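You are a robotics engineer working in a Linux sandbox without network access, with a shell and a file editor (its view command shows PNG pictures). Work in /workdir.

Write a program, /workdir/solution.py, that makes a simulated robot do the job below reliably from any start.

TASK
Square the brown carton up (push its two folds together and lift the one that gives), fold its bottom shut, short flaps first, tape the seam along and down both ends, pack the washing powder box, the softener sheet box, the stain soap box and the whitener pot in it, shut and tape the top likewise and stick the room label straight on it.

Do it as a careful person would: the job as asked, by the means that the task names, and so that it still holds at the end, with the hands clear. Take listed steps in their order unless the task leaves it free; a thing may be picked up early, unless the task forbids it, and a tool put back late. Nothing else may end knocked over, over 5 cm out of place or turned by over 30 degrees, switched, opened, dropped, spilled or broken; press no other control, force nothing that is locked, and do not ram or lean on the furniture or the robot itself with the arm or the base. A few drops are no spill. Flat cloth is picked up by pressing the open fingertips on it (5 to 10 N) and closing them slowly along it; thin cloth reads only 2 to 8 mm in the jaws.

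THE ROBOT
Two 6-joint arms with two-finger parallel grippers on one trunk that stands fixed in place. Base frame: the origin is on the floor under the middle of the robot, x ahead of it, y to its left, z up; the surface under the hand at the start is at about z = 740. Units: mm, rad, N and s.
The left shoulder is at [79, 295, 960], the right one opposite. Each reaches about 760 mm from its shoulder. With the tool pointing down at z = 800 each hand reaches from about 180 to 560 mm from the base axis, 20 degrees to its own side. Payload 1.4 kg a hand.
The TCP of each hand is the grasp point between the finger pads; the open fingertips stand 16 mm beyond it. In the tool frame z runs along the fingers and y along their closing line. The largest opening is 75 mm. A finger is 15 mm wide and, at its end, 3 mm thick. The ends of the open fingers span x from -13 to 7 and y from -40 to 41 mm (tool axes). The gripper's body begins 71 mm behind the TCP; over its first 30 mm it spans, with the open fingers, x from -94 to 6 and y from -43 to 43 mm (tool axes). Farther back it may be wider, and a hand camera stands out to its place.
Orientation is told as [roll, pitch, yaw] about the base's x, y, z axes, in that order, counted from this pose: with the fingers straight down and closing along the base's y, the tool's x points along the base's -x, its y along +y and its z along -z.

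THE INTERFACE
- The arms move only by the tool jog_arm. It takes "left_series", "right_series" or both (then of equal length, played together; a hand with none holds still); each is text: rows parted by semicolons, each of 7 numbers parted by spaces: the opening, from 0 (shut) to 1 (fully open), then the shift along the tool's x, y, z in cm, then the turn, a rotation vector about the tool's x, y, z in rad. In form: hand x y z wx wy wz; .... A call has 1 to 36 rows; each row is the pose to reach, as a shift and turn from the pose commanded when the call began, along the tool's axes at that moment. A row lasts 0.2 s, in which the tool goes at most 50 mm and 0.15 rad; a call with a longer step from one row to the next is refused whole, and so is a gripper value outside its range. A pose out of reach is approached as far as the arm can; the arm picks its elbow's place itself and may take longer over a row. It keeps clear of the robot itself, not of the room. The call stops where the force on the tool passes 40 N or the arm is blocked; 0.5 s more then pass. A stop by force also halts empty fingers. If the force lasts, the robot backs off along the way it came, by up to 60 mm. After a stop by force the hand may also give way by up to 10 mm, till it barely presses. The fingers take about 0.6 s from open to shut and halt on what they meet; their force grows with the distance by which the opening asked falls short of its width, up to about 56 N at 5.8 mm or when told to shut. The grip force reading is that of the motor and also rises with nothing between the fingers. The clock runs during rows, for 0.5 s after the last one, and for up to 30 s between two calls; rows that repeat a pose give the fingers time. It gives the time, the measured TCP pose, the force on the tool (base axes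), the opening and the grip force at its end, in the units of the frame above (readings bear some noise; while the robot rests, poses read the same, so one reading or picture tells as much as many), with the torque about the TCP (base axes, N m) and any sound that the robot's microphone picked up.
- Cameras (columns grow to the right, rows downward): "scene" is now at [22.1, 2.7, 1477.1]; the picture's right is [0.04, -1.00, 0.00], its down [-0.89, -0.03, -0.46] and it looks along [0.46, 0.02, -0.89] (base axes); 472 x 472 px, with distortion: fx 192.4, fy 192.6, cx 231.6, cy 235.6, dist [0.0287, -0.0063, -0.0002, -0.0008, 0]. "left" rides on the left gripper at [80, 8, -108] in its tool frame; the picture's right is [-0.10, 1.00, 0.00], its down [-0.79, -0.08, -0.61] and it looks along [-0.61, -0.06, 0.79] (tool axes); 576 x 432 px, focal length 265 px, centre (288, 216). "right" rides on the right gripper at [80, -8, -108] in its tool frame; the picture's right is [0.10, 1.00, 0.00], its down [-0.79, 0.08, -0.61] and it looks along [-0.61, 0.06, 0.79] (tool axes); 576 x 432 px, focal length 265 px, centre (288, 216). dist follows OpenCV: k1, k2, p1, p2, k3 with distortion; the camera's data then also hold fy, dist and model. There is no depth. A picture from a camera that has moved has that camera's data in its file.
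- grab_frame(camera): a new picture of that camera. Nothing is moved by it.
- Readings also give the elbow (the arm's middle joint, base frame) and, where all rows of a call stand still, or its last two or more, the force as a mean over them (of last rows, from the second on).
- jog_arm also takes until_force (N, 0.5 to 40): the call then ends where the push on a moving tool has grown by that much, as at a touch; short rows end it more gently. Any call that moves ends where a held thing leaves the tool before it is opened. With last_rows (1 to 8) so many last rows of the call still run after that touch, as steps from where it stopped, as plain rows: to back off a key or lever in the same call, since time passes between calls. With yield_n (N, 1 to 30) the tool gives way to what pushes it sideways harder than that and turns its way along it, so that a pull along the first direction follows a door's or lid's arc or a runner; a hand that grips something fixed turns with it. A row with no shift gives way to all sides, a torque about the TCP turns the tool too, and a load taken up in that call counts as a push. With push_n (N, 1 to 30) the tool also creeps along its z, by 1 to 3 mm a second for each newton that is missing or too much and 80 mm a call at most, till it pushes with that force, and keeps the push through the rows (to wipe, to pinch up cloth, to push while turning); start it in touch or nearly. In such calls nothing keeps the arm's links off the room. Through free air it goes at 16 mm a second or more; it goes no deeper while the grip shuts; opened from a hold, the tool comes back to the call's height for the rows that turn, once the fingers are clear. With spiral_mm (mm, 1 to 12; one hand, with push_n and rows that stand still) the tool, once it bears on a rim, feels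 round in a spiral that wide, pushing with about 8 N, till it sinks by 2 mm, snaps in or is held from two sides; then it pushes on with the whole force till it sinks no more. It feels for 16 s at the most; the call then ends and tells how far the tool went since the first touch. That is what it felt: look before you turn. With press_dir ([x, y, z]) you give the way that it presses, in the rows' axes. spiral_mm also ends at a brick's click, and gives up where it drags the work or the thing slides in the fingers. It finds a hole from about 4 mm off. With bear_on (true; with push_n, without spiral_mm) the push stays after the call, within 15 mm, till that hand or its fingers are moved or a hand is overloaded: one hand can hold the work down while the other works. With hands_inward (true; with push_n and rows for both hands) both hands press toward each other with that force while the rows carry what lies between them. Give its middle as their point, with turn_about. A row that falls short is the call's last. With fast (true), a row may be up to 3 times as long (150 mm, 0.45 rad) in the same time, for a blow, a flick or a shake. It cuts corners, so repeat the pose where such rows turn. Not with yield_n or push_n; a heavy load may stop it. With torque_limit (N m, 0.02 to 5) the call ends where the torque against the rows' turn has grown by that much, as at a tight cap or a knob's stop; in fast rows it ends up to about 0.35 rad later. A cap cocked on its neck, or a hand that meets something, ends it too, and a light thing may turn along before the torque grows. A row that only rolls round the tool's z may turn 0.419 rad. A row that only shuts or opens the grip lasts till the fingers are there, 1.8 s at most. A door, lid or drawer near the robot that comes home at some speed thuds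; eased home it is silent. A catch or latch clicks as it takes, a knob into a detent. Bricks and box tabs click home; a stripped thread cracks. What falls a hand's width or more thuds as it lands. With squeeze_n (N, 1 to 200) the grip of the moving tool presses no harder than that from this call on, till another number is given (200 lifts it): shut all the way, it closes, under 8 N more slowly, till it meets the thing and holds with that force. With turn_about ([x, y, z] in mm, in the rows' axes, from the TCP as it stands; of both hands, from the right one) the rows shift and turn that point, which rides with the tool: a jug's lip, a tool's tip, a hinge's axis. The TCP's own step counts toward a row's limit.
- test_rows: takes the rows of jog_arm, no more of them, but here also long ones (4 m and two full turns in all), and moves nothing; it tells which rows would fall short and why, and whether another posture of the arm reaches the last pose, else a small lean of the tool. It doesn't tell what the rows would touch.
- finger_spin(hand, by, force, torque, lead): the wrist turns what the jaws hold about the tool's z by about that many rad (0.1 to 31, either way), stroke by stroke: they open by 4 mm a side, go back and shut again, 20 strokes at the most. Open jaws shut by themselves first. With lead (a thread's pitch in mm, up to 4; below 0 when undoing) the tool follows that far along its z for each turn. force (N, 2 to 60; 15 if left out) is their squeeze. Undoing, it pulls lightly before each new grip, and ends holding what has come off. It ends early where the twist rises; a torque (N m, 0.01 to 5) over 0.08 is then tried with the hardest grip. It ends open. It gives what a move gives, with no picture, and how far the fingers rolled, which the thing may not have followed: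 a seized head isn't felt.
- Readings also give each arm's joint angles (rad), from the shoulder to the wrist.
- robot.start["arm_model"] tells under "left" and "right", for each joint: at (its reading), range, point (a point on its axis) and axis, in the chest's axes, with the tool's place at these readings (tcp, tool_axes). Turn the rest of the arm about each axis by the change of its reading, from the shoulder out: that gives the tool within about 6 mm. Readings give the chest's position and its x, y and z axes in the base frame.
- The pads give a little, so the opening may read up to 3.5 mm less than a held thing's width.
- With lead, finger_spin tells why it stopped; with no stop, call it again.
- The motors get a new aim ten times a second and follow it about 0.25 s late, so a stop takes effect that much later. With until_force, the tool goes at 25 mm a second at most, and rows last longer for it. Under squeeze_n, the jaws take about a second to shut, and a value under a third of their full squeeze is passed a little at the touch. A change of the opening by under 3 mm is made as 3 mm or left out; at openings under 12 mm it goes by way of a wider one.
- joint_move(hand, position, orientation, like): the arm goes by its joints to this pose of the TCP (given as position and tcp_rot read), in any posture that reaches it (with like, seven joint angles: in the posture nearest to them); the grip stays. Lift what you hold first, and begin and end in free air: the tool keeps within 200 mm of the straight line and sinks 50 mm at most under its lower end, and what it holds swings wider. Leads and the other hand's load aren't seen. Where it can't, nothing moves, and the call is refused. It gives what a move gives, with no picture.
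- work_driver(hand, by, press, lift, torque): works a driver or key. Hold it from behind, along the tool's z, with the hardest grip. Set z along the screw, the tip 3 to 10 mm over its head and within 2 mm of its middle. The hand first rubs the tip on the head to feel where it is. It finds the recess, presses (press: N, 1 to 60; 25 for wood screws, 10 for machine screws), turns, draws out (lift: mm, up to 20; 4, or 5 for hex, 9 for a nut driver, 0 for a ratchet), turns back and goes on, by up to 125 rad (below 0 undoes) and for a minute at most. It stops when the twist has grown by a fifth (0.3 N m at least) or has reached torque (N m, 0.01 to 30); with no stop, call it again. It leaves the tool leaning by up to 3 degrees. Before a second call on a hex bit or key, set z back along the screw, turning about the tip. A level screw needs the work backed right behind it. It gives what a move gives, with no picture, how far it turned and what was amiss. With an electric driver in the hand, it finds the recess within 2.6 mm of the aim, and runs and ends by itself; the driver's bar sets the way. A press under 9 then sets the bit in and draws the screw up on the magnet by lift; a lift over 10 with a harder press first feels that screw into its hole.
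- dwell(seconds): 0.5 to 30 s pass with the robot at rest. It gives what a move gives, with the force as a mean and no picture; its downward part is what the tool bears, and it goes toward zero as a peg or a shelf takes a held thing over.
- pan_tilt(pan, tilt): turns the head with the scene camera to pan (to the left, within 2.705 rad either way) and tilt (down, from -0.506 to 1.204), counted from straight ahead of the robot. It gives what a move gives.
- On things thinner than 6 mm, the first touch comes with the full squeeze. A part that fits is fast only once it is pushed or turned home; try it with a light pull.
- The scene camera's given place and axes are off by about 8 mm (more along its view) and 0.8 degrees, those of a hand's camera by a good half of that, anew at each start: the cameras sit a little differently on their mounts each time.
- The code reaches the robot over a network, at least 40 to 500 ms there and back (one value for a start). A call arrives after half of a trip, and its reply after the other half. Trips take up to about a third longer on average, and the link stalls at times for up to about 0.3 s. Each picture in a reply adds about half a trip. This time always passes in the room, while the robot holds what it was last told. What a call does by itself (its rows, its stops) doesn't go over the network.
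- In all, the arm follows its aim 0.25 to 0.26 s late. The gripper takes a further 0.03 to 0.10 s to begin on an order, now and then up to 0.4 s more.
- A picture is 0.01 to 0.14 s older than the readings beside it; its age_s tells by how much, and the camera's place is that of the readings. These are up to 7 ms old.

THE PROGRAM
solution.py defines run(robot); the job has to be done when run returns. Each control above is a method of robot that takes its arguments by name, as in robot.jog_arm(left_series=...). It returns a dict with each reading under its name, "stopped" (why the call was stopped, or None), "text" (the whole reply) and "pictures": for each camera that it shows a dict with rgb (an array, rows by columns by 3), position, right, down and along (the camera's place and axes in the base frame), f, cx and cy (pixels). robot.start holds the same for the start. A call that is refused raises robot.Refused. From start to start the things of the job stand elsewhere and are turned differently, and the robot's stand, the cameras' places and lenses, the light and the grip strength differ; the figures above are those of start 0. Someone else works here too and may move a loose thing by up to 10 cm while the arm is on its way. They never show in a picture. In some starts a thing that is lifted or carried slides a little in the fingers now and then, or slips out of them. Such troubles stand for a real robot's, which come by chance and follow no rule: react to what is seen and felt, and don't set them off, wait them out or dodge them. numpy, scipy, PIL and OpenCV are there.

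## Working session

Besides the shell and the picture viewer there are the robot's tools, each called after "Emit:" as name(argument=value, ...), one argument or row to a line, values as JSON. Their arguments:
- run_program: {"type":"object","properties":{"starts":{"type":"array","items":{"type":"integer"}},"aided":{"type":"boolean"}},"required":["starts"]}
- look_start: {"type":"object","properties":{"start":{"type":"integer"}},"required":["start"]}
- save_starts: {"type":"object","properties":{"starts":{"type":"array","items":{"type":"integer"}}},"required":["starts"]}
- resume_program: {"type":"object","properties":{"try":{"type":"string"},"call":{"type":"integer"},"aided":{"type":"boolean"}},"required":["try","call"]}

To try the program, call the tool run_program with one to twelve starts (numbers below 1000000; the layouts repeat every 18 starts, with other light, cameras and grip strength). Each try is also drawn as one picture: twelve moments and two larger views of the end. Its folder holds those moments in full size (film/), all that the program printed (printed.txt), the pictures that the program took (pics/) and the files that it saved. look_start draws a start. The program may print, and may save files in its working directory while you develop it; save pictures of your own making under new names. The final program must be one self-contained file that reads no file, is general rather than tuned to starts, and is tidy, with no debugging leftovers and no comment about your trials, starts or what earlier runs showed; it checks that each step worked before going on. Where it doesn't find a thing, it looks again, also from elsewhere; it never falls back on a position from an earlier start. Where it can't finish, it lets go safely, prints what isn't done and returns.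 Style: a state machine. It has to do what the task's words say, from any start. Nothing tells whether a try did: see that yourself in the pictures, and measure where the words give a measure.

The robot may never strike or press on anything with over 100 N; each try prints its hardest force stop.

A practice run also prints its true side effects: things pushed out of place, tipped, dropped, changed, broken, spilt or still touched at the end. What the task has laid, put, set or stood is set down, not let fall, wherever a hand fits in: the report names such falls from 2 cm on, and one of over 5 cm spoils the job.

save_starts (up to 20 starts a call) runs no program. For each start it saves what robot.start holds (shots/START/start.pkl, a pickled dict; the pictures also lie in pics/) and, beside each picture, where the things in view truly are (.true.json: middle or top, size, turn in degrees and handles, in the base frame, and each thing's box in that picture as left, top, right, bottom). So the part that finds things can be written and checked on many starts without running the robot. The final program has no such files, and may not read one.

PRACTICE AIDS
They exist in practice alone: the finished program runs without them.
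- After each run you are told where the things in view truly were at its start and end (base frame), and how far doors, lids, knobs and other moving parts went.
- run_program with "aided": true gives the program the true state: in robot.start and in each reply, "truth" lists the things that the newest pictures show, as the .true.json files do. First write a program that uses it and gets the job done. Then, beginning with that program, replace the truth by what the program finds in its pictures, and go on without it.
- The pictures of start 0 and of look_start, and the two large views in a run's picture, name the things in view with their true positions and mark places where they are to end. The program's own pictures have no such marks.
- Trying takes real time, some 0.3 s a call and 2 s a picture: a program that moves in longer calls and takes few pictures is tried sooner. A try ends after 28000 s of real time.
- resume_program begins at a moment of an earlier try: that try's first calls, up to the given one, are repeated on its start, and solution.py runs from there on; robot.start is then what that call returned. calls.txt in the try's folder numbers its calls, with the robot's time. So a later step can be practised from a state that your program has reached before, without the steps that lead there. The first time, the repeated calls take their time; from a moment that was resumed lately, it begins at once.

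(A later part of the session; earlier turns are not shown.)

Emit:
run_program(
  starts=[0],
  aided=true,
)

```text
start 0: the program ran to its end; ended at 34 s after 19 calls; force stops 0; side effects: none; picture: runs/031_start0/film.png
truly, at the start (base frame, mm): brown carton middle [308.0, -19.0, 742.0], turned -90.0 degrees; washing powder box middle [401.0, 391.0, 760.0], turned 145.0 degrees; brown carton inside top [266.0, -19.0, 818.0], turned -90.0 degrees; softener sheet box middle [352.0, 321.0, 757.0], turned 145.0 degrees; stain soap box middle [335.0, 222.0, 757.0], turned 145.0 degrees; whitener pot middle [264.0, 271.0, 764.0], turned 145.0 degrees; room label middle [550.0, -365.0, 815.0], turned -108.0 degrees; brown carton left bottom flap middle [226.0, 17.0, 748.0], turned to 0.0 degrees (shut 90.0, open 0.0); brown carton left wall middle [308.0, 16.0, 748.0], turned to 2.0 degrees (shut 90.0, open 0.0); brown carton front bottom flap middle [222.0, -18.0, 742.0], turned to 0.0 degrees (shut 90.0, open 0.0); brown carton left top flap middle [391.0, 16.0, 748.0], turned to 0.0 degrees (shut 90.0, open 0.0); brown carton front top flap middle [395.0, -19.0, 742.0], turned to 0.0 degrees (shut 90.0, open 0.0); brown carton back bottom flap middle [221.0, -168.0, 751.0], turned to 0.0 degrees (shut 90.0, open 0.0); brown carton back wall middle [307.0, -169.0, 751.0], turned to 178.0 degrees (shut 90.0, open 0.0); goods tray middle [350.0, 319.0, 746.0], turned 145.0 degrees; brown carton back top flap middle [394.0, -169.0, 751.0], turned to 0.0 degrees (shut 90.0, open 0.0)
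truly, at the end (base frame, mm): washing powder box middle [401.0, 391.0, 760.0], turned 145.0 degrees; brown carton inside top [266.0, -19.0, 818.0], turned -90.0 degrees; softener sheet box middle [352.0, 321.0, 757.0], turned 145.0 degrees; stain soap box middle [335.0, 222.0, 757.0], turned 145.0 degrees; whitener pot middle [264.0, 271.0, 764.0], turned 145.0 degrees; room label middle [550.0, -365.0, 815.0], turned -108.0 degrees; red tape gun middle [297.0, -445.0, 769.0], turned 30.0 degrees; goods tray middle [350.0, 319.0, 746.0], turned 145.0 degrees; brown carton right bottom flap middle [225.0, -203.0, 744.0], turned to -0.0 degrees (shut 90.0, open 0.0); brown carton right wall middle [307.0, -204.0, 744.0], turned to 2.0 degrees (shut 90.0, open 0.0); brown carton left wall middle [308.0, 16.0, 748.0], turned to 2.0 degrees (shut 90.0, open 0.0); brown carton left bottom flap middle [226.0, 17.0, 748.0], turned to 0.0 degrees (shut 90.0, open 0.0); brown carton left top flap middle [391.0, 16.0, 748.0], turned to 0.0 degrees (shut 90.0, open 0.0); brown carton back bottom flap middle [221.0, -168.0, 751.0], turned to 0.0 degrees (shut 90.0, open 0.0); brown carton back wall middle [307.0, -169.0, 751.0], turned to 178.0 degrees (shut 90.0, open 0.0); label feeder middle [575.0, -373.0, 777.0], turned -108.0 degrees
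truly, parts that move: brown carton left bottom flap turns from 90 (shut) to 0 (open) degrees: 0 at the start, 0 to 0 on the way, 0 at the end; brown carton left wall turns from 90 (shut) to 0 (open) degrees: 2 at the start, 2 to 2 on the way, 2 at the end; brown carton front bottom flap turns from 90 (shut) to 0 (open) degrees: 0 at the start, 0 to 0 on the way, 0 at the end; brown carton left top flap turns from 90 (shut) to 0 (open) degrees: 0 at the start, 0 to 0 on the way, 0 at the end; brown carton front top flap turns from 90 (shut) to 0 (open) degrees: 0 at the start, 0 to 0 on the way, 0 at the end; brown carton back bottom flap turns from 90 (shut) to 0 (open) degrees: 0 at the start, 0 to 0 on the way, 0 at the end; brown carton back wall turns from 90 (shut) to 0 (open) degrees: 178 at the start, 178 to 178 on the way, 178 at the end; brown carton back top flap turns from 90 (shut) to 0 (open) degrees: 0 at the start, 0 to 0 on the way, 0 at the end
   gun [302.0, -385.0, 769.0] -17.0 0
   gun [304.0, -448.0, 769.0] 24.0 0
16  r p [ 265.6 -484.1  761.2] err [-0.  -2.7  2.2] rerr [-0.1 -0.2 -0.1] F [-0.7 -2.2  2. ] w 21.8 56.3
   gun [302.0, -439.0, 771.0] 29.0 3
  # 17 ['stopped in row 5 (right hand): the held thing left the tool; the commanded pose is now the measured one']
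18  r p [ 261.3 -483.1  922.9] err [-1.3  2.  -8.4] rerr [ 0.6  1.1 -0.3] F [ 1.4  2.  -3.3] w 0.0 39.2
{'name': 'red tape gun', 'centre': [297.0, -445.0, 769.0], 'size': [307.0, 125.0, 58.0], 'yaw': 30.0, 'tilt': 0, 'foot_top_z': [740.0, 798.0], 'handles': [[225.0, -507.0, 769.0]]}
```

```bash
cd /workdir && ls runs/031_start0 runs/031_start0/pics && cat solution.py
```

```text
runs/031_start0:
calls.txt
film
film.png
pics
printed.txt
solution.py
state.pkl

runs/031_start0/pics:
000_left.json
000_left.png
000_right.json
000_right.png
000_scene.json
000_scene.png
002_left.json
002_left.png
010_scene.json
010_scene.png
012_right.json
012_right.png
018_right.json
018_right.png
023_right.json
023_right.png
import sys; sys.path.insert(0,'/workdir/dev')
from col import *
from gun import *
def run(robot):
    b=Bot(robot); Z=V(0,0,1)
    b.path([dict(right=(V(380,-150,880),ori(0,0,0),1),left=view('left',(430,170,1000),(400,-150,970),(25,)))],hold=2)
    b.pic('left')
    b.path([dict(left=(V(300,300,950),ori(),.02))])
    c,yaw=gunpose(b,(302,-385,-17)) if DRY or b.T('red tape gun') else (V(302,-385,769),-17)
    swing(b,c,yaw,55)
    b.path([dict(right=(V(330,-200,930),ori(0,0,0),1))]); b.pic('scene')
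    c,yaw=gunpose(b,(310,-430,38))
    G=grip(15,ug=-55,flip=-1); P=(c+rz(yaw)@G[0],rz(yaw)@G[1])
    b.jm('right',P[0]+140*Z,P[1]); b.pic('right')
    b.path([dict(right=(*P,1),step=25)],hold=1); b.settle(right=P); b.pic('right')
    b.path([dict(right=(None,None,0))],hold=3); b.show(hands=['right']); gunpose(b,(0,0,0))
    b.path([dict(right=(P[0]+170*Z,P[1]),step=20)],hold=2); b.show(hands=['right']); b.pic('right')
    print(b.T('red tape gun'))
```

```bash
cd /workdir && cat dev/lib.py && cat dev/gun.py
```

```text
import numpy as np, cv2, time, os, pickle, json
from scipy.spatial.transform import Rotation as Rot
np.set_printoptions(precision=1,suppress=True,linewidth=220)
R0=np.diag([-1.,1,-1])
def V(*a): return np.array(a,float)
def unit(v): v=np.asarray(v,float); return v/np.linalg.norm(v)
def rpy2R(r): return Rot.from_euler('xyz',r).as_matrix()@R0
def R2rpy(R): return Rot.from_matrix(R@R0).as_euler('xyz')
def ori(r=0,p=0,y=0): return rpy2R(np.radians([r,p,y]))
def rot(ax,deg): return Rot.from_rotvec(unit(ax)*np.radians(deg)).as_matrix()
def rx(d): return rot([1,0,0],d)
def ry(d): return rot([0,1,0],d)
def rz(d): return rot([0,0,1],d)
def frame(z,x):
    z=unit(z); x=unit(np.asarray(x,float)-z*np.dot(x,z)); return np.column_stack([x,np.cross(z,x),z])
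SIDE={'left':1,'right':-1}
LO=np.array([-2.58,-1.535,0.035,-1.535,0.035,-2.059]); HI=np.array([3.019,2.059,3.054,1.535,3.106,2.059])
def ik(h,p,R):
    s=SIDE[h]; W=np.asarray(p,float)-R@V(44,0,166.3)-V(60,300*s,960)
    a1=np.arctan2(W[1],W[0]); Q=rz(-np.degrees(a1))@R; z=Q[:,2]
    a5=np.arcsin(np.clip(z[1],-1,1)); ph=np.arctan2(-z[0],-z[2])
    M=(ry(np.degrees(ph))@rx(np.degrees(a5))).T@Q@R0; a6=np.arctan2(M[1,0],M[0,0])
    u=np.hypot(W[0],W[1])-20+74*np.sin(ph); v=W[2]+74*np.cos(ph); d=np.hypot(u,v)
    L1,L2=264,np.hypot(245,60); c=(d*d-L1*L1-L2*L2)/(2*L1*L2)
    e=np.arccos(np.clip(c,-1,1)); a2=np.arctan2(u,v)-np.arctan2(L2*np.sin(e),L1+L2*np.cos(e))
    a3=e-np.arctan2(245,60); a4=ph-a2-a3
    q=V(-s*a1,a2,a3+np.pi/2,a4+np.pi/2,s*a5+np.pi/2,s*a6)
    mg=min(np.min(q-LO),np.min(HI-q),(L1+L2-d)/60)
    return q,mg
def fk(h,q):
    s=SIDE[h]; D=np.degrees; P=[]
    R=rz(D(-s*q[0])); p=V(60,300*s,960)+R@V(20,0,0); P.append(p)
    R=R@ry(D(q[1])); p=p+R@V(0,0,264); P.append(p)
    R=R@ry(D(q[2])-90); p=p+R@V(245,0,60); P.append(p)
    R=R@ry(D(q[3])-90); p=p+R@V(0,0,-74); P.append(p)
    R=R@rx(s*(D(q[4])-90))@rz(s*D(q[5]))@R0; p=p+R@V(44,0,166.3); P.append(p)
    return P,R
def q6(r,h): q=r[h+'_joint angles']; return V(q[0],q[1],*q[3:])
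class Bot:
    def __init__(s,robot,res=None):
        s.r=robot; s.last=robot.start; s.n=0; s.truth=robot.start.get('truth',[])
        s.cmd={h:s.pose(h) for h in ('left','right')}
        s.g={h:min(1,s.last[h+'_grip_width']/74.5) for h in ('left','right')}
        s.log={}; s.strict=True
        if res:
            import glob
            s.log=pickle.load(open(glob.glob(f'/workdir/runs/{res[0]:03d}*/state.pkl')[0],'rb')); s.n=res[1]
            s.cmd,s.g,s.last=s.log[s.n]
        import atexit
    def keep(s):
        s.log[s.n]=(dict(s.cmd),dict(s.g),{k:v for k,v in s.last.items() if k!='pictures'}); pickle.dump(s.log,open('state.pkl','wb'))
    def got(s,r):
        s.n+=1
        if 'left_position' in r: s.last=r
        if 'truth' in r: s.truth=r['truth']
        return r
    def T(s,name):
        for t in s.truth:
            if t['name']==name or t['name']=='brown carton '+name: return t
    def pose(s,h): return np.array(s.last[h+'_position'],float),rpy2R(s.last[h+'_tcp_rot'])
    def F(s,h): return np.array(s.last[h+'_wrist_force'])
    def pic(s,c,tag=None):
        r=s.got(s.r.grab_frame(camera=c)); s.keep(); p=r['pictures'][c]
        if tag: cv2.imwrite(f'{s.n:03d}_{c}_{tag}.png',p['rgb'][...,::-1])
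        return p
    def head(s,pan,tilt): s.got(s.r.pan_tilt(pan=pan,tilt=tilt)); s.keep()
    def dwell(s,t): s.got(s.r.dwell(seconds=t)); s.keep()
    def jm(s,h,p,R,**k):
        s.got(s.r.joint_move(hand=h,position=[float(x) for x in p],orientation=[float(x) for x in R2rpy(R)],**k))
        s.cmd[h]=(np.array(p,float),R); s.keep()
        return s.last
    def path(s,wps,step=40,rstep=0.13,hold=0,**k):
        """wps: list of dicts hand->(p,R[,g])"""
        hands=[h for h in ('left','right') if any(h in w for w in wps)]
        cur={h:(*s.cmd[h],s.g[h]) for h in hands}; rows=[]
        for w in wps:
            nx={h:cur[h] for h in hands}
            for h in hands:
                if h in w:
                    t=w[h]; nx[h]=(cur[h][0] if t[0] is None else np.array(t[0],float),cur[h][1] if t[1] is None else t[1],t[2] if len(t)>2 else cur[h][2])
            n=max([w.get('n',1)]+[int(np.ceil(max(np.linalg.norm(nx[h][0]-cur[h][0])/w.get('step',step),Rot.from_matrix(cur[h][1].T@nx[h][1]).magnitude()/rstep)-1e-6)) for h in hands])
            for i in range(1,n+1):
                rows.append({h:(cur[h][0]+(nx[h][0]-cur[h][0])*i/n,cur[h][1]@Rot.from_rotvec(Rot.from_matrix(cur[h][1].T@nx[h][1]).as_rotvec()*i/n).as_matrix(),nx[h][2]) for h in hands})
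            cur=nx
        rows+=[rows[-1]]*hold
        for h in hands:
            ms=[ik(h,r[h][0],r[h][1]) for r in rows]; i=int(np.argmin([m[1] for m in ms]))
            if ms[i][1]<0:
                print('!! reach',h,'row',i,rows[i][h][0],np.round(ms[i][0],2).tolist(),round(ms[i][1],2))
                if s.strict: raise SystemExit('reach')
        while rows:
            part,rows=rows[:36],rows[36:]; kk=dict(k)
            for h in hands:
                p0,Ra=s.cmd[h]
                kk[h+'_series']='; '.join(' '.join('%.4f'%v for v in [r[h][2],*(Ra.T@(r[h][0]-p0)/10),*Rot.from_matrix(Ra.T@r[h][1]).as_rotvec()]) for r in part)
            s.got(s.r.jog_arm(**kk))
            for h in hands: s.cmd[h]=part[-1][h][:2]; s.g[h]=part[-1][h][2]
            extra=[l for l in s.last['text'].split('\n') if not l.startswith(('stops so far','clock','left_','right_','left joints','right joints','chest','head'))]
            if extra: print('  #',s.n,[e[:110] for e in extra])
            if s.last['stopped'] or 'push_n' in k or 'yield_n' in k:
                for h in hands: s.cmd[h]=s.pose(h)
            s.keep()
            if s.last['stopped'] and 'left the tool' in s.last['text']:
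                i=int(s.last['text'].split('stopped in row ')[1].split()[0].strip(':;,')); rows=part[max(0,i-2):]+rows; continue
            if s.last['stopped'] and 'until_force' not in k and 'torque_limit' not in k and s.strict: s.show('STOP'); s.carton(); raise SystemExit('stopped')
            if 'out of reach' in s.last['text'] and s.strict: print(s.last['text'][:600]); raise SystemExit('short')
            if s.last['stopped']: break
        return s.last
    def move(s,**k):
        w={h:k.pop(h) for h in ('left','right','n') if h in k}
        return s.path([w],**k)
    def settle(s,tol=1.5,it=3,**tg):
        for i in range(it):
            w={}
            for h,t in tg.items():
                p,R=s.pose(h); e=np.array(t[0])-p
                if np.linalg.norm(e)>tol: w[h]=(s.cmd[h][0]+e*0.9,s.cmd[h][1])
            if not w: break
            s.path([w],hold=1)
    def show(s,tag='',hands=('left','right')):
        for h in hands:
            p,R=s.pose(h); c=s.cmd[h]
            print(s.n,tag,h[0],'p',p,'err',p-c[0],'rerr',np.degrees(Rot.from_matrix(R@c[1].T).as_rotvec()),'F',s.F(h),'w',s.last[h+'_grip_width'],s.last[h+'_grasp_force'])
    def carton(s,tag=''):
        o=[]
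        for t in s.truth:
            n=t['name']
            if n=='brown carton': o.insert(0,f"C{t['centre']} y{t['yaw']} t{t['tilt']}")
            elif n.startswith('brown carton') and 'now' in t: o.append(''.join(w[0] if w!='bottom' else 'B' for w in n.split()[2:])+'=%g'%t['now'])
        o=o[:1]+[x for x in o[1:] if abs(float(x.split('=')[1]))>1.5 and x[:2] not in('bw','rw')]+[x for x in o[1:] if x[:2]=='rw' and not any(y[:2]=='lw' for y in o)]
        print('   ',s.n,tag,o[0] if o else '',' '.join(sorted(o[1:])))
    def save(s):
        pickle.dump((s.cmd,s.g),open(f'state_{s.n}.pkl','wb'))
def project(pic,P):
    d=np.atleast_2d(P)-pic['position']; z=d@pic['along']; x=d@pic['right']/z; y=d@pic['down']/z
    if 'dist' in pic:
        k1,k2,p1,p2,k3=pic['dist']; r2=x*x+y*y; g=1+k1*r2+k2*r2*r2+k3*r2**3
        x,y=x*g+2*p1*x*y+p2*(r2+2*x*x),y*g+p1*(r2+2*y*y)+2*p2*x*y
    return np.column_stack([pic['cx']+pic['f']*x,pic['cy']+pic.get('fy',pic['f'])*y])
def rays(pic,uv):
    uv=np.atleast_2d(np.asarray(uv,float))
    K=np.array([[pic['f'],0,pic['cx']],[0,pic.get('fy',pic['f']),pic['cy']],[0,0,1]])
    n=cv2.undistortPoints(uv.reshape(-1,1,2),K,np.array(pic.get('dist',np.zeros(5)),float)).reshape(-1,2)
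    return n[:,:1]*pic['right']+n[:,1:]*pic['down']+np.array(pic['along'])
def ground(pic,uv,z=740):
    d=rays(pic,uv); return pic['position']+d*((z-pic['position'][2])/d[:,2:])
def loadpic(f):
    p={k:(np.array(v) if isinstance(v,list) else v) for k,v in json.load(open(f[:-4]+'.json')).items()}
    p['rgb']=cv2.imread(f)[...,::-1].copy(); return p
def lookpose(h,target,R,dist,ang=17):
    cam=V(80,8*SIDE[h],-108); d=V(-np.sin(np.radians(ang)),0,np.cos(np.radians(ang)))
    return np.asarray(target,float)-R@(cam+d*dist),R
def tip(p,R,off=(0,0,16)):
    """TCP pose that puts the tool point off at p"""
    return np.asarray(p,float)-R@np.asarray(off,float),R
def jac(h,q,off=(0,0,0)):
    P,R=fk(h,q); p=P[-1]+R@np.asarray(off,float); J=np.zeros((6,6))
    for i in range(6):
        d=np.zeros(6); d[i]=1e-5; P2,R2=fk(h,q+d)
        J[:3,i]=(P2[-1]+R2@np.asarray(off,float)-p)/1e-5/1000; J[3:,i]=Rot.from_matrix(R2@R.T).as_rotvec()/1e-5
    return J
def jshow(b,h):
    q=q6(b.last,h); qc=ik(h,*b.cmd[h])[0]; tau=jac(h,q).T@np.r_[b.F(h),b.last[h+'_torque']]
    print('      J',h[0],'dq',np.round(q-qc,3).tolist(),'tau',np.round(tau,2).tolist())
KJ=V(80,80,80,11,11,11)
def load(h,pose,f,off=(0,0,16),m=(0,0,0)):
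    """command that holds the hand at pose while its tip pushes with force f"""
    q=ik(h,*pose[:2])[0]; dq=jac(h,q,off).T@np.r_[f,m]/KJ
    P,R=fk(h,q+dq); return (P[-1],R,*pose[2:])
def clamp(h,c,Rc,kap=35,half=78):
    s=SIDE[h]; k=np.radians(kap)
    z=V(0,-s*np.cos(k),-np.sin(k)); x=V(0,-s*np.sin(k),np.cos(k))
    return tip(c+Rc@V(0,s*half,0),Rc@frame(z,x))
def both(c,Rc,f=0,half=78,g=0.8,kap=35,**k):
    w=dict(k)
    for h in SIDE:
        p=clamp(h,c,Rc,kap,half); w[h]=(*(load(h,p,Rc@V(0,-SIDE[h]*f,0)) if f else p),g)
    return w
import sys
DRY='dry' in os.path.basename(sys.argv[0]) if sys.argv else False
from st import *
ROLL=V(141.5,-50.5,0); 
def grip(gam,ug=-85,flip=1,deep=8):
    """tool pose in gun frame"""
    g=np.radians(gam); z=V(np.sin(g),0,-np.cos(g)); x=flip*V(-np.cos(g),0,-np.sin(g))
    return V(ug,-17,0)+deep*z,frame(z,x)
def gunR(psi,beta):
    b=np.radians(beta); u=V(np.cos(b),0,-np.sin(b)); v=V(np.sin(b),0,np.cos(b))
    return rz(psi)@np.column_stack([u,v,np.cross(u,v)])
def hand(roller,Rg,G): return roller+Rg@(G[0]-ROLL),Rg@G[1]
def tpath(H):
    return [(150,H-40,85),(122,H-50,85),(122,H+5,85),(90,H+12,75),(30,H+12,70),(-40,H+12,50),(-110,H+12,35),(-122,H-30,35),(-122,H-75,35),(-122,H-75,60)]
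if __name__=='__main__':
  for cx in (360,420):
    for flip in (1,-1):
      print('cx',cx,'flip',flip,' psi 15..-75')
      for gam in (-30,-15,0,15,30,45):
        G=grip(gam,flip=flip); o=[]
        for psi in range(15,-76,-15):
            o.append('/'.join('%5.2f'%margin('right',[hand(V(cx,-20,z)+rz(psi)@V(s,0,0),gunR(psi,be),G) for s,z,be in tpath(H)]) for H in (911,836)))
        print('%4d'%gam,'  '.join(o))
def gunpose(b,dry=None):
    if DRY and dry: return V(*dry[:2],769),dry[2]
    t=b.T('red tape gun'); print('   gun',t['centre'],t['yaw'],t['tilt']); return V(*t['centre']),t['yaw']
def swing(b,c,yaw,by):
    P0=c+rz(yaw)@V(50,0,0); sg=np.sign(by)
    def w(a,gap,z,**k):
        p=P0+rz(yaw+a)@V(-135,-17+sg*(22+gap),0); p[2]=z
        return dict(k,right=(*tip(p,ori(0,0,60 if sg>0 else -80)),.02))
    b.path([w(0,20,930),w(0,20,762)],hold=1)
    b.path([w(a,0,762,n=2) for a in np.linspace(0,by,7)],hold=2)
    b.path([w(by,25,762,n=2),w(by,25,900)])
```

```bash
cd /workdir && cat dev/st.py && cat dev/col.py && cat dev/dry.py && cat dev/mont.py
```

```text
from lib import *
def flat_pose(b):
    t=b.T('brown carton'); Y=rz(t['yaw']+90); c=V(*t['centre']); c[2]=740
    return c-75*Y[:,1],t['yaw']+90
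def drag(b,goal):
    c,a=flat_pose(b); G=0.02
    def w(c,a,z,f=0,**k):
        o=dict(k)
        for h,s in SIDE.items():
            p=tip(c+rz(a)@V(0,s*120,z),ori(0,-10,a-s*10)); o[h]=(*(load(h,p,[0,0,-f]) if f else p),G)
        return o
    b.path([w(c,a,120),w(c,a,25),w(c,a,6,n=3),w(c,a,6,6,n=2)],hold=2); b.show()
    b.path([w(goal,0,6,6,step=15)],hold=2); b.carton()
    c,a=flat_pose(b); goal=goal+(goal-c)
    b.path([w(goal,-a,6,6,step=15)],hold=2); b.carton()
    c,a=flat_pose(b)
    b.path([w(c,a,6,n=2),w(c,a,60,n=4)]); b.carton()
def square(b,yB,top=116,wait=4):
    c,a=flat_pose(b); Y=rz(a); offL=V(0,20,16); gL=.53
    P=lambda y,z: c+Y@V(0,y,z)
    RL=Y@ori(-25); RR=Y@ori(5); ey=Y[:,1]; ez=V(0,0,1)
    b.path([dict(left=(*tip(P(205,70),RL,offL),gL),right=(*tip(P(-200,70),RR),.02)),dict(left=tip(P(203,25),RL,offL),right=tip(P(-198,25),RR)),dict(left=tip(P(203,-4),RL,offL),right=tip(P(-196,-6),RR),n=3)],hold=2); b.show()
    for f,z in ((3,0),(8,0),(14,0),(14,10),(14,20),(18,30),(22,40),(22,60)):
        b.move(left=load('left',tip(P(182-z*z/440,z-1),RL,offL),-f*ey+ez*(f*z/370+(1 if z else -1)),offL),right=load('right',tip(P(-192,0),RR),f*ey-5*ez),n=2,hold=1)
    b.show(); b.carton()
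    off=V(0,20,14)
    def step(th,f,yC=-196,zC=0,al=5,n=3):
        k=np.clip((th-18)/72,0,1); t=np.radians(th)
        A=P(yC+153+220*np.cos(t),2+220*np.sin(t)); C=P(yC,zC); d=unit(C-A)
        RL=Y@ry(-25*k)@ori(-25-10*min(1,2*k)); RR=Y@ry(-10*k)@ori(al)
        return dict(left=load('left',tip(A,RL,off),f*d,off),right=load('right',tip(C,RR),-f*(d@ey)*ey-2*(zC<1)*ez),n=n)
    for s in ((20,12),(25,7),(35,5),(45,4),(55,3),(60,1,-196,10,10)):
        b.path([step(*s)],hold=1); b.carton()
    yC=yB-150-c[1]
    b.path([step(68,1,(yC-196)/2,15,25),step(78,1,yC,15,35),step(90,1,yC,15,45)],hold=1); b.carton()
    b.path([step(t,1,yC,15,58,n=1) for t in range(90,top-5,4)],hold=2); b.carton('top'); b.show()
    for i in range(wait): b.dwell(30)
    b.path([step(t,0,yC,15,58,n=1) for t in range(top-8,89,-3)],hold=1); b.carton()
    p,R=b.cmd['left']; b.path([dict(left=(p+(0,50,15),R),n=10),dict(left=(p+(0,130,20),R),n=8)]); b.carton()
    p,R=b.cmd['right']; b.path([dict(right=(p+(0,-50,40),R)),dict(right=(p+(0,-80,150),R))]); b.carton()
def tube(b):
    """centre and axes (x: bottom to top, y: towards the front wall)"""
    f=V(*b.T('brown carton')['centre']); k=b.T('back wall'); 
    return (f+V(*k['centre']))/2,f-V(*k['centre']),V(*k['axis'])
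def tipover(b,c,yaw,goal,z1,p0=-50,f=8,ang=90,g=.8,lift=55):
    Y=rz(yaw)
    b.path([both(c+V(0,0,90),Y@ry(p0+10),half=130,g=g),both(c,Y@ry(p0),half=110,g=g)],hold=1)
    b.path([both(c,Y@ry(p0),half=78,n=4,g=g),both(c,Y@ry(p0),f,n=3,g=g)],hold=2); b.show(); b.carton()
    hi=V(*goal,max(c[2],z1)+lift)
    b.path([both(hi,ry(p0),f,n=5,g=g)],hold=1); b.carton()
    b.path([both(hi+V(0,0,(z1-max(c[2],z1))*max(0,t-45)/45),ry(p0+t),f,g=g) for t in range(5,ang+1,5)],hold=1); b.show(); b.carton()
    b.path([both(V(*goal,z1-5),ry(p0+ang),f,n=6,g=g)],hold=2); b.show(); b.carton()
    b.path([both(V(*goal,z1),ry(p0+ang),0,n=3,g=g),both(V(*goal,z1+10),ry(p0+ang),0,half=120,n=3,g=g),both(V(*goal,z1+80),ry(0),0,half=150,g=g)],hold=1); b.carton()
def clearp(h,q):
    P,R=fk(h,q); o=[]
    for a,b_,r in ((P[1],P[2],32),(P[2],P[3],35),(P[3],P[3]+R[:,2]*90,40)):
        for t in np.linspace(0,1,6):
            p=a+(b_-a)*t; o.append(np.hypot(max(p[0]-155,0),max(p[2]-890,0))-r)
    return min(o)
def margin(h,poses):
    m=9
    for p in poses:
        q,g=ik(h,*p[:2]); m=min(m,g,clearp(h,q)/100)
    return m
def tipover(b,c,yaw,goal,z1,f=8,ang=90,g=.8,lift=55,kap=35):
    Y=rz(yaw); I=np.eye(3); top=max(c[2],z1)+lift; G=V(*goal,0); Z=V(0,0,1)
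    A=[(c+90*Z,Y,10,130,0,1),(c,Y,0,110,0,1)]
    B=[(c,Y,0,78,0,4),(c,Y,0,78,f,3)]
    C=[((c+G)/2*(1,1,0)+Z*top,rz(yaw/2),0,78,f,5)]+[(G+Z*(top+(z1+lift-top)*max(0,t-45)/45),I,t,78,f,1) for t in range(5,ang+1,5)]
    D=[(G+Z*(z1-5),I,ang,78,f,6)]
    E=[(G+Z*z1,I,ang,78,0,3),(G+Z*(z1+10),I,ang,120,0,3),(G+Z*(z1+80),I,ang-30,150,0,1)]
    def pose(h,w,p0):
        R=w[1]@ry(p0+w[2]); p=clamp(h,w[0],R,kap,w[3])
        return (*(load(h,p,R@V(0,-SIDE[h]*w[4],0)) if w[4] else p),g)
    P0={}
    for h in SIDE:
        sc={p0:margin(h,[pose(h,w,p0) for w in A+B+C[::3]+D+E]) for p0 in range(-70,-19,5)}; P0[h]=max(sc,key=sc.get); print(h,P0[h],round(sc[P0[h]],2))
    for part in (A,B,C,D,E):
        b.path([dict(n=w[5],**{h:pose(h,w,P0[h]) for h in SIDE}) for w in part],hold=2); b.carton()
        if part is B or part is D: b.show()
def standup(b,c,yaw,th,goal,f=8,g=1,kap=30,up=40,lift=55):
    """tall tube with centre c, corner angle th -> standing bottom up"""
    Z=V(0,0,1); G=V(*goal,0); z1=863
    def pose(h,w,p0):
        c,yw,t,th,out,f=w[:6]; s=SIDE[h]; Rb=rz(yw)@ry(t); L=rx(th-90)
        R=Rb@L@ry(p0)
        at=c+Rb@(V(0,s*75,0)+L@V(0,s*(3+out),up))
        p=clamp(h,at,R,kap,0)
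        return (*(load(h,p,Rb@V(0,-s*f,0)) if f else p),g)
    A=[(c+70*Z,yaw,10,th,50,0,1),(c,yaw,0,th,30,0,1)]
    B=[(c,yaw,0,th,0,0,4),(c,yaw,0,th,0,f,3)]
    B2=[(c*(1,1,0)+Z*853,yaw,0,90,0,f,3)]
    C=[((c+G)/2*(1,1,0)+Z*(z1+lift),yaw/2,0,90,0,f,5)]+[(G+Z*(z1+lift),0,t,90,0,f,1) for t in range(5,91,5)]
    D=[(G+Z*(z1-5),0,90,90,0,f,6)]
    E=[(G+Z*z1,0,90,90,0,0,3),(G+Z*(z1+10),0,90,90,40,0,3),(G+Z*(z1+80),0,60,90,70,0,1)]
    P0={}
    for h in SIDE:
        sc={p0:min(.15,margin(h,[pose(h,w,p0) for w in A+B+C[::3]+D+E])) for p0 in range(-90,-19,5)}; P0[h]=max(sc,key=sc.get); print(h,P0[h],round(sc[P0[h]],2))
    for part in (A,B[:1],B[1:],B2,C[:1],C[1:10],C[10:],D,E):
        b.path([dict(n=w[6],**{h:pose(h,w,P0[h]) for h in SIDE}) for w in part],hold=2); b.carton()
        if part is B2 or part is D: b.show()
def cpose(h,c,t=0,out=0,f=0,p0=-70,up=40,kap=30,g=1,yaw=0,sh=0):
    """clamp pose; c tube centre, t pitch of the tube (0 lying, 90 standing), sh shear"""
    s=SIDE[h]; Rb=rz(yaw)@ry(t); d=rx(sh)@V(0,s,0)
    p=clamp(h,c+Rb@(75*d+V(0,s*(3+out),up)),Rb@ry(p0),kap,0)
    return (*(load(h,p,-f*Rb@d) if f else p),g)
def cl(c,n=1,**k): return dict(n=n,**{h:cpose(h,V(*c),**k) for h in SIDE})
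def cw(c,psi=0,p=0,out=0,f=0,half=78,kap=30,g=1,**k):
    w=dict(k)
    for h,s in SIDE.items():
        P=clamp(h,V(*c),rz(psi)@ry(p),kap,half+out)
        w[h]=(*(load(h,P,rz(psi)@V(0,-s*f,0)) if f else P),g)
    return w
def box(b,dry=None):
    """centre of the walls and yaw of the seam, from the truth"""
    if DRY and dry: return V(*dry[:3]),dry[3]
    f=V(*b.T('brown carton')['centre']); k=V(*b.T('back wall')['centre']); d=f-k
    if d[1]<0: d=-d
    return (f+k)/2,np.degrees(np.arctan2(d[1],d[0]))-90
def arc(c,psi,n,d,al,rho=50,gap=8,lat=0):
    """point on the outer face of the flap with outward normal n (carton axes), turned in by al"""
    n=V(*n,0); a=np.radians(al); ez=V(0,0,1)
    return c+rz(psi)@(n*d+48*ez+rho*(ez*np.cos(a)-n*np.sin(a))+gap*(n*np.cos(a)+ez*np.sin(a))+lat*np.cross(ez,n))
from st import *
import itertools
def boxpts(lo,hi,n=3): return np.array(list(itertools.product(*[np.linspace(a,b,n) for a,b in zip(lo,hi)])))
def handpts(h,g,tips=True):
    P=[]; w=g*37.5
    for s in (1,-1):
        for z in ([16,5] if tips else [])+[-12,-30,-55,-71]:
            k=min(1,(16-z)/71)
            for x in (7,-3-27*k,-13-52*k):
                for y in (w,w+3+22*k): P.append((x,s*y,z))
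    P=np.array(P,float)
    cyl=np.array([(-44+33*np.cos(a),33*np.sin(a),z) for a in np.arange(8)*np.pi/4 for z in (-120,-145,-170,-195)])
    cam=boxpts((-22,-22,-26),(22,22,0))@ry(-38).T+V(80,8*SIDE[h],-108)
    return np.vstack([P,boxpts((-94,-43,-101),(6,43,-71)),cyl,cam,[(30,0,-125)]])
def hpts(h,pose,tips=True,g=None):
    g=pose[2] if len(pose)>2 else (g or 0)
    return pose[0]+handpts(h,g,tips)@pose[1].T
def armballs(h,pose):
    q,m=ik(h,*pose[:2]); P,R=fk(h,q); o=[]
    for a,b,r in ((P[0],P[1],42),(P[1],P[2],36),(P[2],P[3],36)):
        o+=[(*(a+(b-a)*t),r) for t in np.linspace(0,1,7)]
    return np.array(o),m
def boxd(P,c,R,half):
    d=np.abs((P-c)@R)-half
    return np.linalg.norm(np.maximum(d,0),axis=1)+np.minimum(d.max(1),0)
def panels(c,Rc,fl=(0,0,0,0),low=(0,0,0,0),hollow=True):
    """c wall centre; Rc x seam, z up; fl angles of upper flaps (-x,+x,-y,+y), None = absent"""
    o=[]
    for i,(n,d,L) in enumerate(((V(-1,0,0),110,75),(V(1,0,0),110,75),(V(0,-1,0),75,110),(V(0,1,0),75,110))):
        t=np.cross(V(0,0,1),n); ez=V(0,0,1)
        o.append((c+Rc@(n*d),Rc@np.column_stack([t,n,ez]),V(L,2,48)))
        for sg,ang in ((1,fl[i]),(-1,low[i])):
            if ang is None: continue
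            a=np.radians(ang); u=sg*ez*np.cos(a)-n*np.sin(a)
            o.append((c+Rc@(n*d+sg*48*ez+37.5*u),Rc@np.column_stack([t,np.cross(u,t),u]),V(L,2,37.5)))
    return o
PLAT=(V(-100,0,600),np.eye(3),V(255,600,290)); MAST=(V(-40,0,1200),np.eye(3),V(45,35,400)); TABLE=(V(400,0,640),np.eye(3),V(900,900,100))
def clear(h,pose,obs=(),tips=False):
    """ik margin, hand clearance to obs, arm/hand clearance to platform, mast"""
    B,m=armballs(h,pose); P=hpts(h,pose,tips)
    co=min([99]+[min(boxd(P,*o).min(),(boxd(B[:,:3],*o)-B[:,3]).min()) for o in obs])
    cr=min(min(boxd(P,*o).min(),(boxd(B[7:,:3],*o)-B[7:,3]).min()) for o in (PLAT,MAST,TABLE))
    return m,co,cr
def armarm(L,R,extra=None):
    S=[]
    for h,p in (('left',L),('right',R)):
        P=hpts(h,p); S.append(np.vstack([armballs(h,p)[0],np.column_stack([P,np.full(len(P),3)])]))
    if extra is not None: S[1]=np.vstack([S[1],extra])
    return (np.linalg.norm(S[0][:,None,:3]-S[1][None,:,:3],axis=2)-S[0][:,None,3]-S[1][None,:,3]).min()
def score(h,poses,obs=(),tips=False):
    """worst margin: joints in rad, clearances in units of 80 mm"""
    r=np.array([clear(h,p,obs[i] if obs and isinstance(obs[0],list) else obs,tips) for i,p in enumerate(poses)]).min(0)
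    return min(r[0],r[1]/80,r[2]/80),r
def ear(h,c,Rc,phi,p=0,cam=1,half=73,rho=50,lat=0,g=0):
    """pinch on the upper flap at side s (carton axes: z up the tube, y to the left); phi outward bend"""
    s=SIDE[h]; a=np.radians(phi); u=V(0,s*np.sin(a),np.cos(a)); ex=V(1,0,0); k=np.radians(p)
    z=-u*np.cos(k)+ex*np.sin(k); x=cam*(ex*np.cos(k)+u*np.sin(k))
    return (*tip(c+Rc@(V(lat,s*half,48)+rho*u),Rc@frame(z,x),(0,0,10)),g)
def earw(c,Rc,phi,p=0,th=90,lat=0,g=0,hands=('left','right'),stage=2,**k):
    """stage 0 before the flap, 1 round its edge, 2 pinched"""
    w=dict(k); t=np.radians(th)
    for h in hands:
        s=SIDE[h]; cc=V(*c)+Rc@V(s*75*np.cos(t),0,0); half=75*np.sin(t)-2
        P=ear(h,cc,Rc,phi,p,-1,half,50,lat,g)
        if stage<2:
            e=cc+Rc@V(lat,s*half,123); P=(*tip(e,P[1],(0,0,-8 if stage else 45)),1)
        w[h]=P
    return w
def view(h,eye,target,angs=(25,38,50),g=1):
    """best hand pose with its camera at eye and target in view"""
    d=unit(V(*target)-V(*eye)); best=None
    for ang in angs:
        dt=V(-np.sin(np.radians(ang)),0,np.cos(np.radians(ang)))
        for ro in range(0,360,15):
            R=rot(d,ro)@frame(d,(0.01,0.02,1))@frame(dt,(1,0,0)).T
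            P=(V(*eye)-R@V(80,8*SIDE[h],-108),R,g); s=min(score(h,[P])[0],.3)-ang/1000
            if best is None or s>best[0]: best=(s,P)
    return best[1]
"""dry run of solution.py: rows are taken as reached, truth stays as at the start"""
import sys,os,re,glob; sys.path[:0]=['/workdir','/workdir/dev']
from lib import *
import lib
class Fake:
    def __init__(s):
        src=open('/workdir/solution.py').read(); m=re.search(r'res=\((\d+),(\d+)\)',src)
        if m: s.start=pickle.load(open(glob.glob(f'/workdir/runs/{int(m[1]):03d}*/state.pkl')[0],'rb'))[int(m[2])][2]
        else:
            n=sys.argv[1] if len(sys.argv)>1 else '0'; s.start=pickle.load(open(f'/workdir/shots/{n}/start.pkl','rb'))
            s.start['truth']=[t for f in glob.glob(f'/workdir/shots/{n}/pics/*true.json') for t in json.load(open(f))['things']]
        s.l=dict(s.start); s.l.update(text='clock',stopped=None); s.t=0
    def __getattr__(s,n):
        def f(**k):
            if n=='grab_frame': return dict(pictures={k['camera']:dict(rgb=np.zeros((4,4,3),np.uint8))})
            s.t+=k.get('seconds',.6)+.2*max(k.get(h+'_series','').count(';')+1 for h in SIDE)
            return s.l
        return f
keep=Bot.keep
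def k2(s):
    for h in SIDE: s.last[h+'_position']=s.cmd[h][0]; s.last[h+'_tcp_rot']=R2rpy(s.cmd[h][1])
Bot.keep=k2; Bot.show=Bot.carton=lambda *a,**k:None
os.chdir('/tmp'); import solution; r=Fake(); solution.run(r); print('dry ok, %.0f s'%r.t)
import sys,cv2,numpy as np,glob,os
# usage: mont.py out cols scale files...
out,cols,sc=sys.argv[1],int(sys.argv[2]),float(sys.argv[3])
ims=[]
for f in sys.argv[4:]:
    im=cv2.imread(f)
    if 'right' in os.path.basename(f) or 'left' in os.path.basename(f): im=im[::-1,::-1].copy()
    im=cv2.resize(im,None,fx=sc,fy=sc,interpolation=cv2.INTER_CUBIC if sc>1 else cv2.INTER_AREA)
    cv2.putText(im,os.path.basename(f)[:-4],(4,16),0,0.55,(0,255,255),2)
    ims.append(im)
H=max(i.shape[0] for i in ims);W=max(i.shape[1] for i in ims)
rows=(len(ims)+cols-1)//cols
g=np.zeros((rows*H,cols*W,3),np.uint8)
for k,i in enumerate(ims): g[k//cols*H:k//cols*H+i.shape[0],k%cols*W:k%cols*W+i.shape[1]]=i
cv2.imwrite(out,g)
```

```bash
cd /workdir && cat runs/031_start0/printed.txt; python dev/mont.py tmp/m.png 2 1.3 runs/031_start0/pics/002_left.png runs/031_start0/pics/012_right.png runs/031_start0/pics/018_right.png runs/031_start0/pics/023_right.png
```

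```text
   gun [302.0, -385.0, 769.0] -17.0 0
   gun [304.0, -448.0, 769.0] 24.0 0
16  r p [ 265.6 -484.1  761.2] err [-0.  -2.7  2.2] rerr [-0.1 -0.2 -0.1] F [-0.7 -2.2  2. ] w 21.8 56.3
   gun [302.0, -439.0, 771.0] 29.0 3
  # 17 ['stopped in row 5 (right hand): the held thing left the tool; the commanded pose is now the measured one']
18  r p [ 261.3 -483.1  922.9] err [-1.3  2.  -8.4] rerr [ 0.6  1.1 -0.3] F [ 1.4  2.  -3.3] w 0.0 39.2
{'name': 'red tape gun', 'centre': [297.0, -445.0, 769.0], 'size': [307.0, 125.0, 58.0], 'yaw': 30.0, 'tilt': 0, 'foot_top_z': [740.0, 798.0], 'handles': [[225.0, -507.0, 769.0]]}
```

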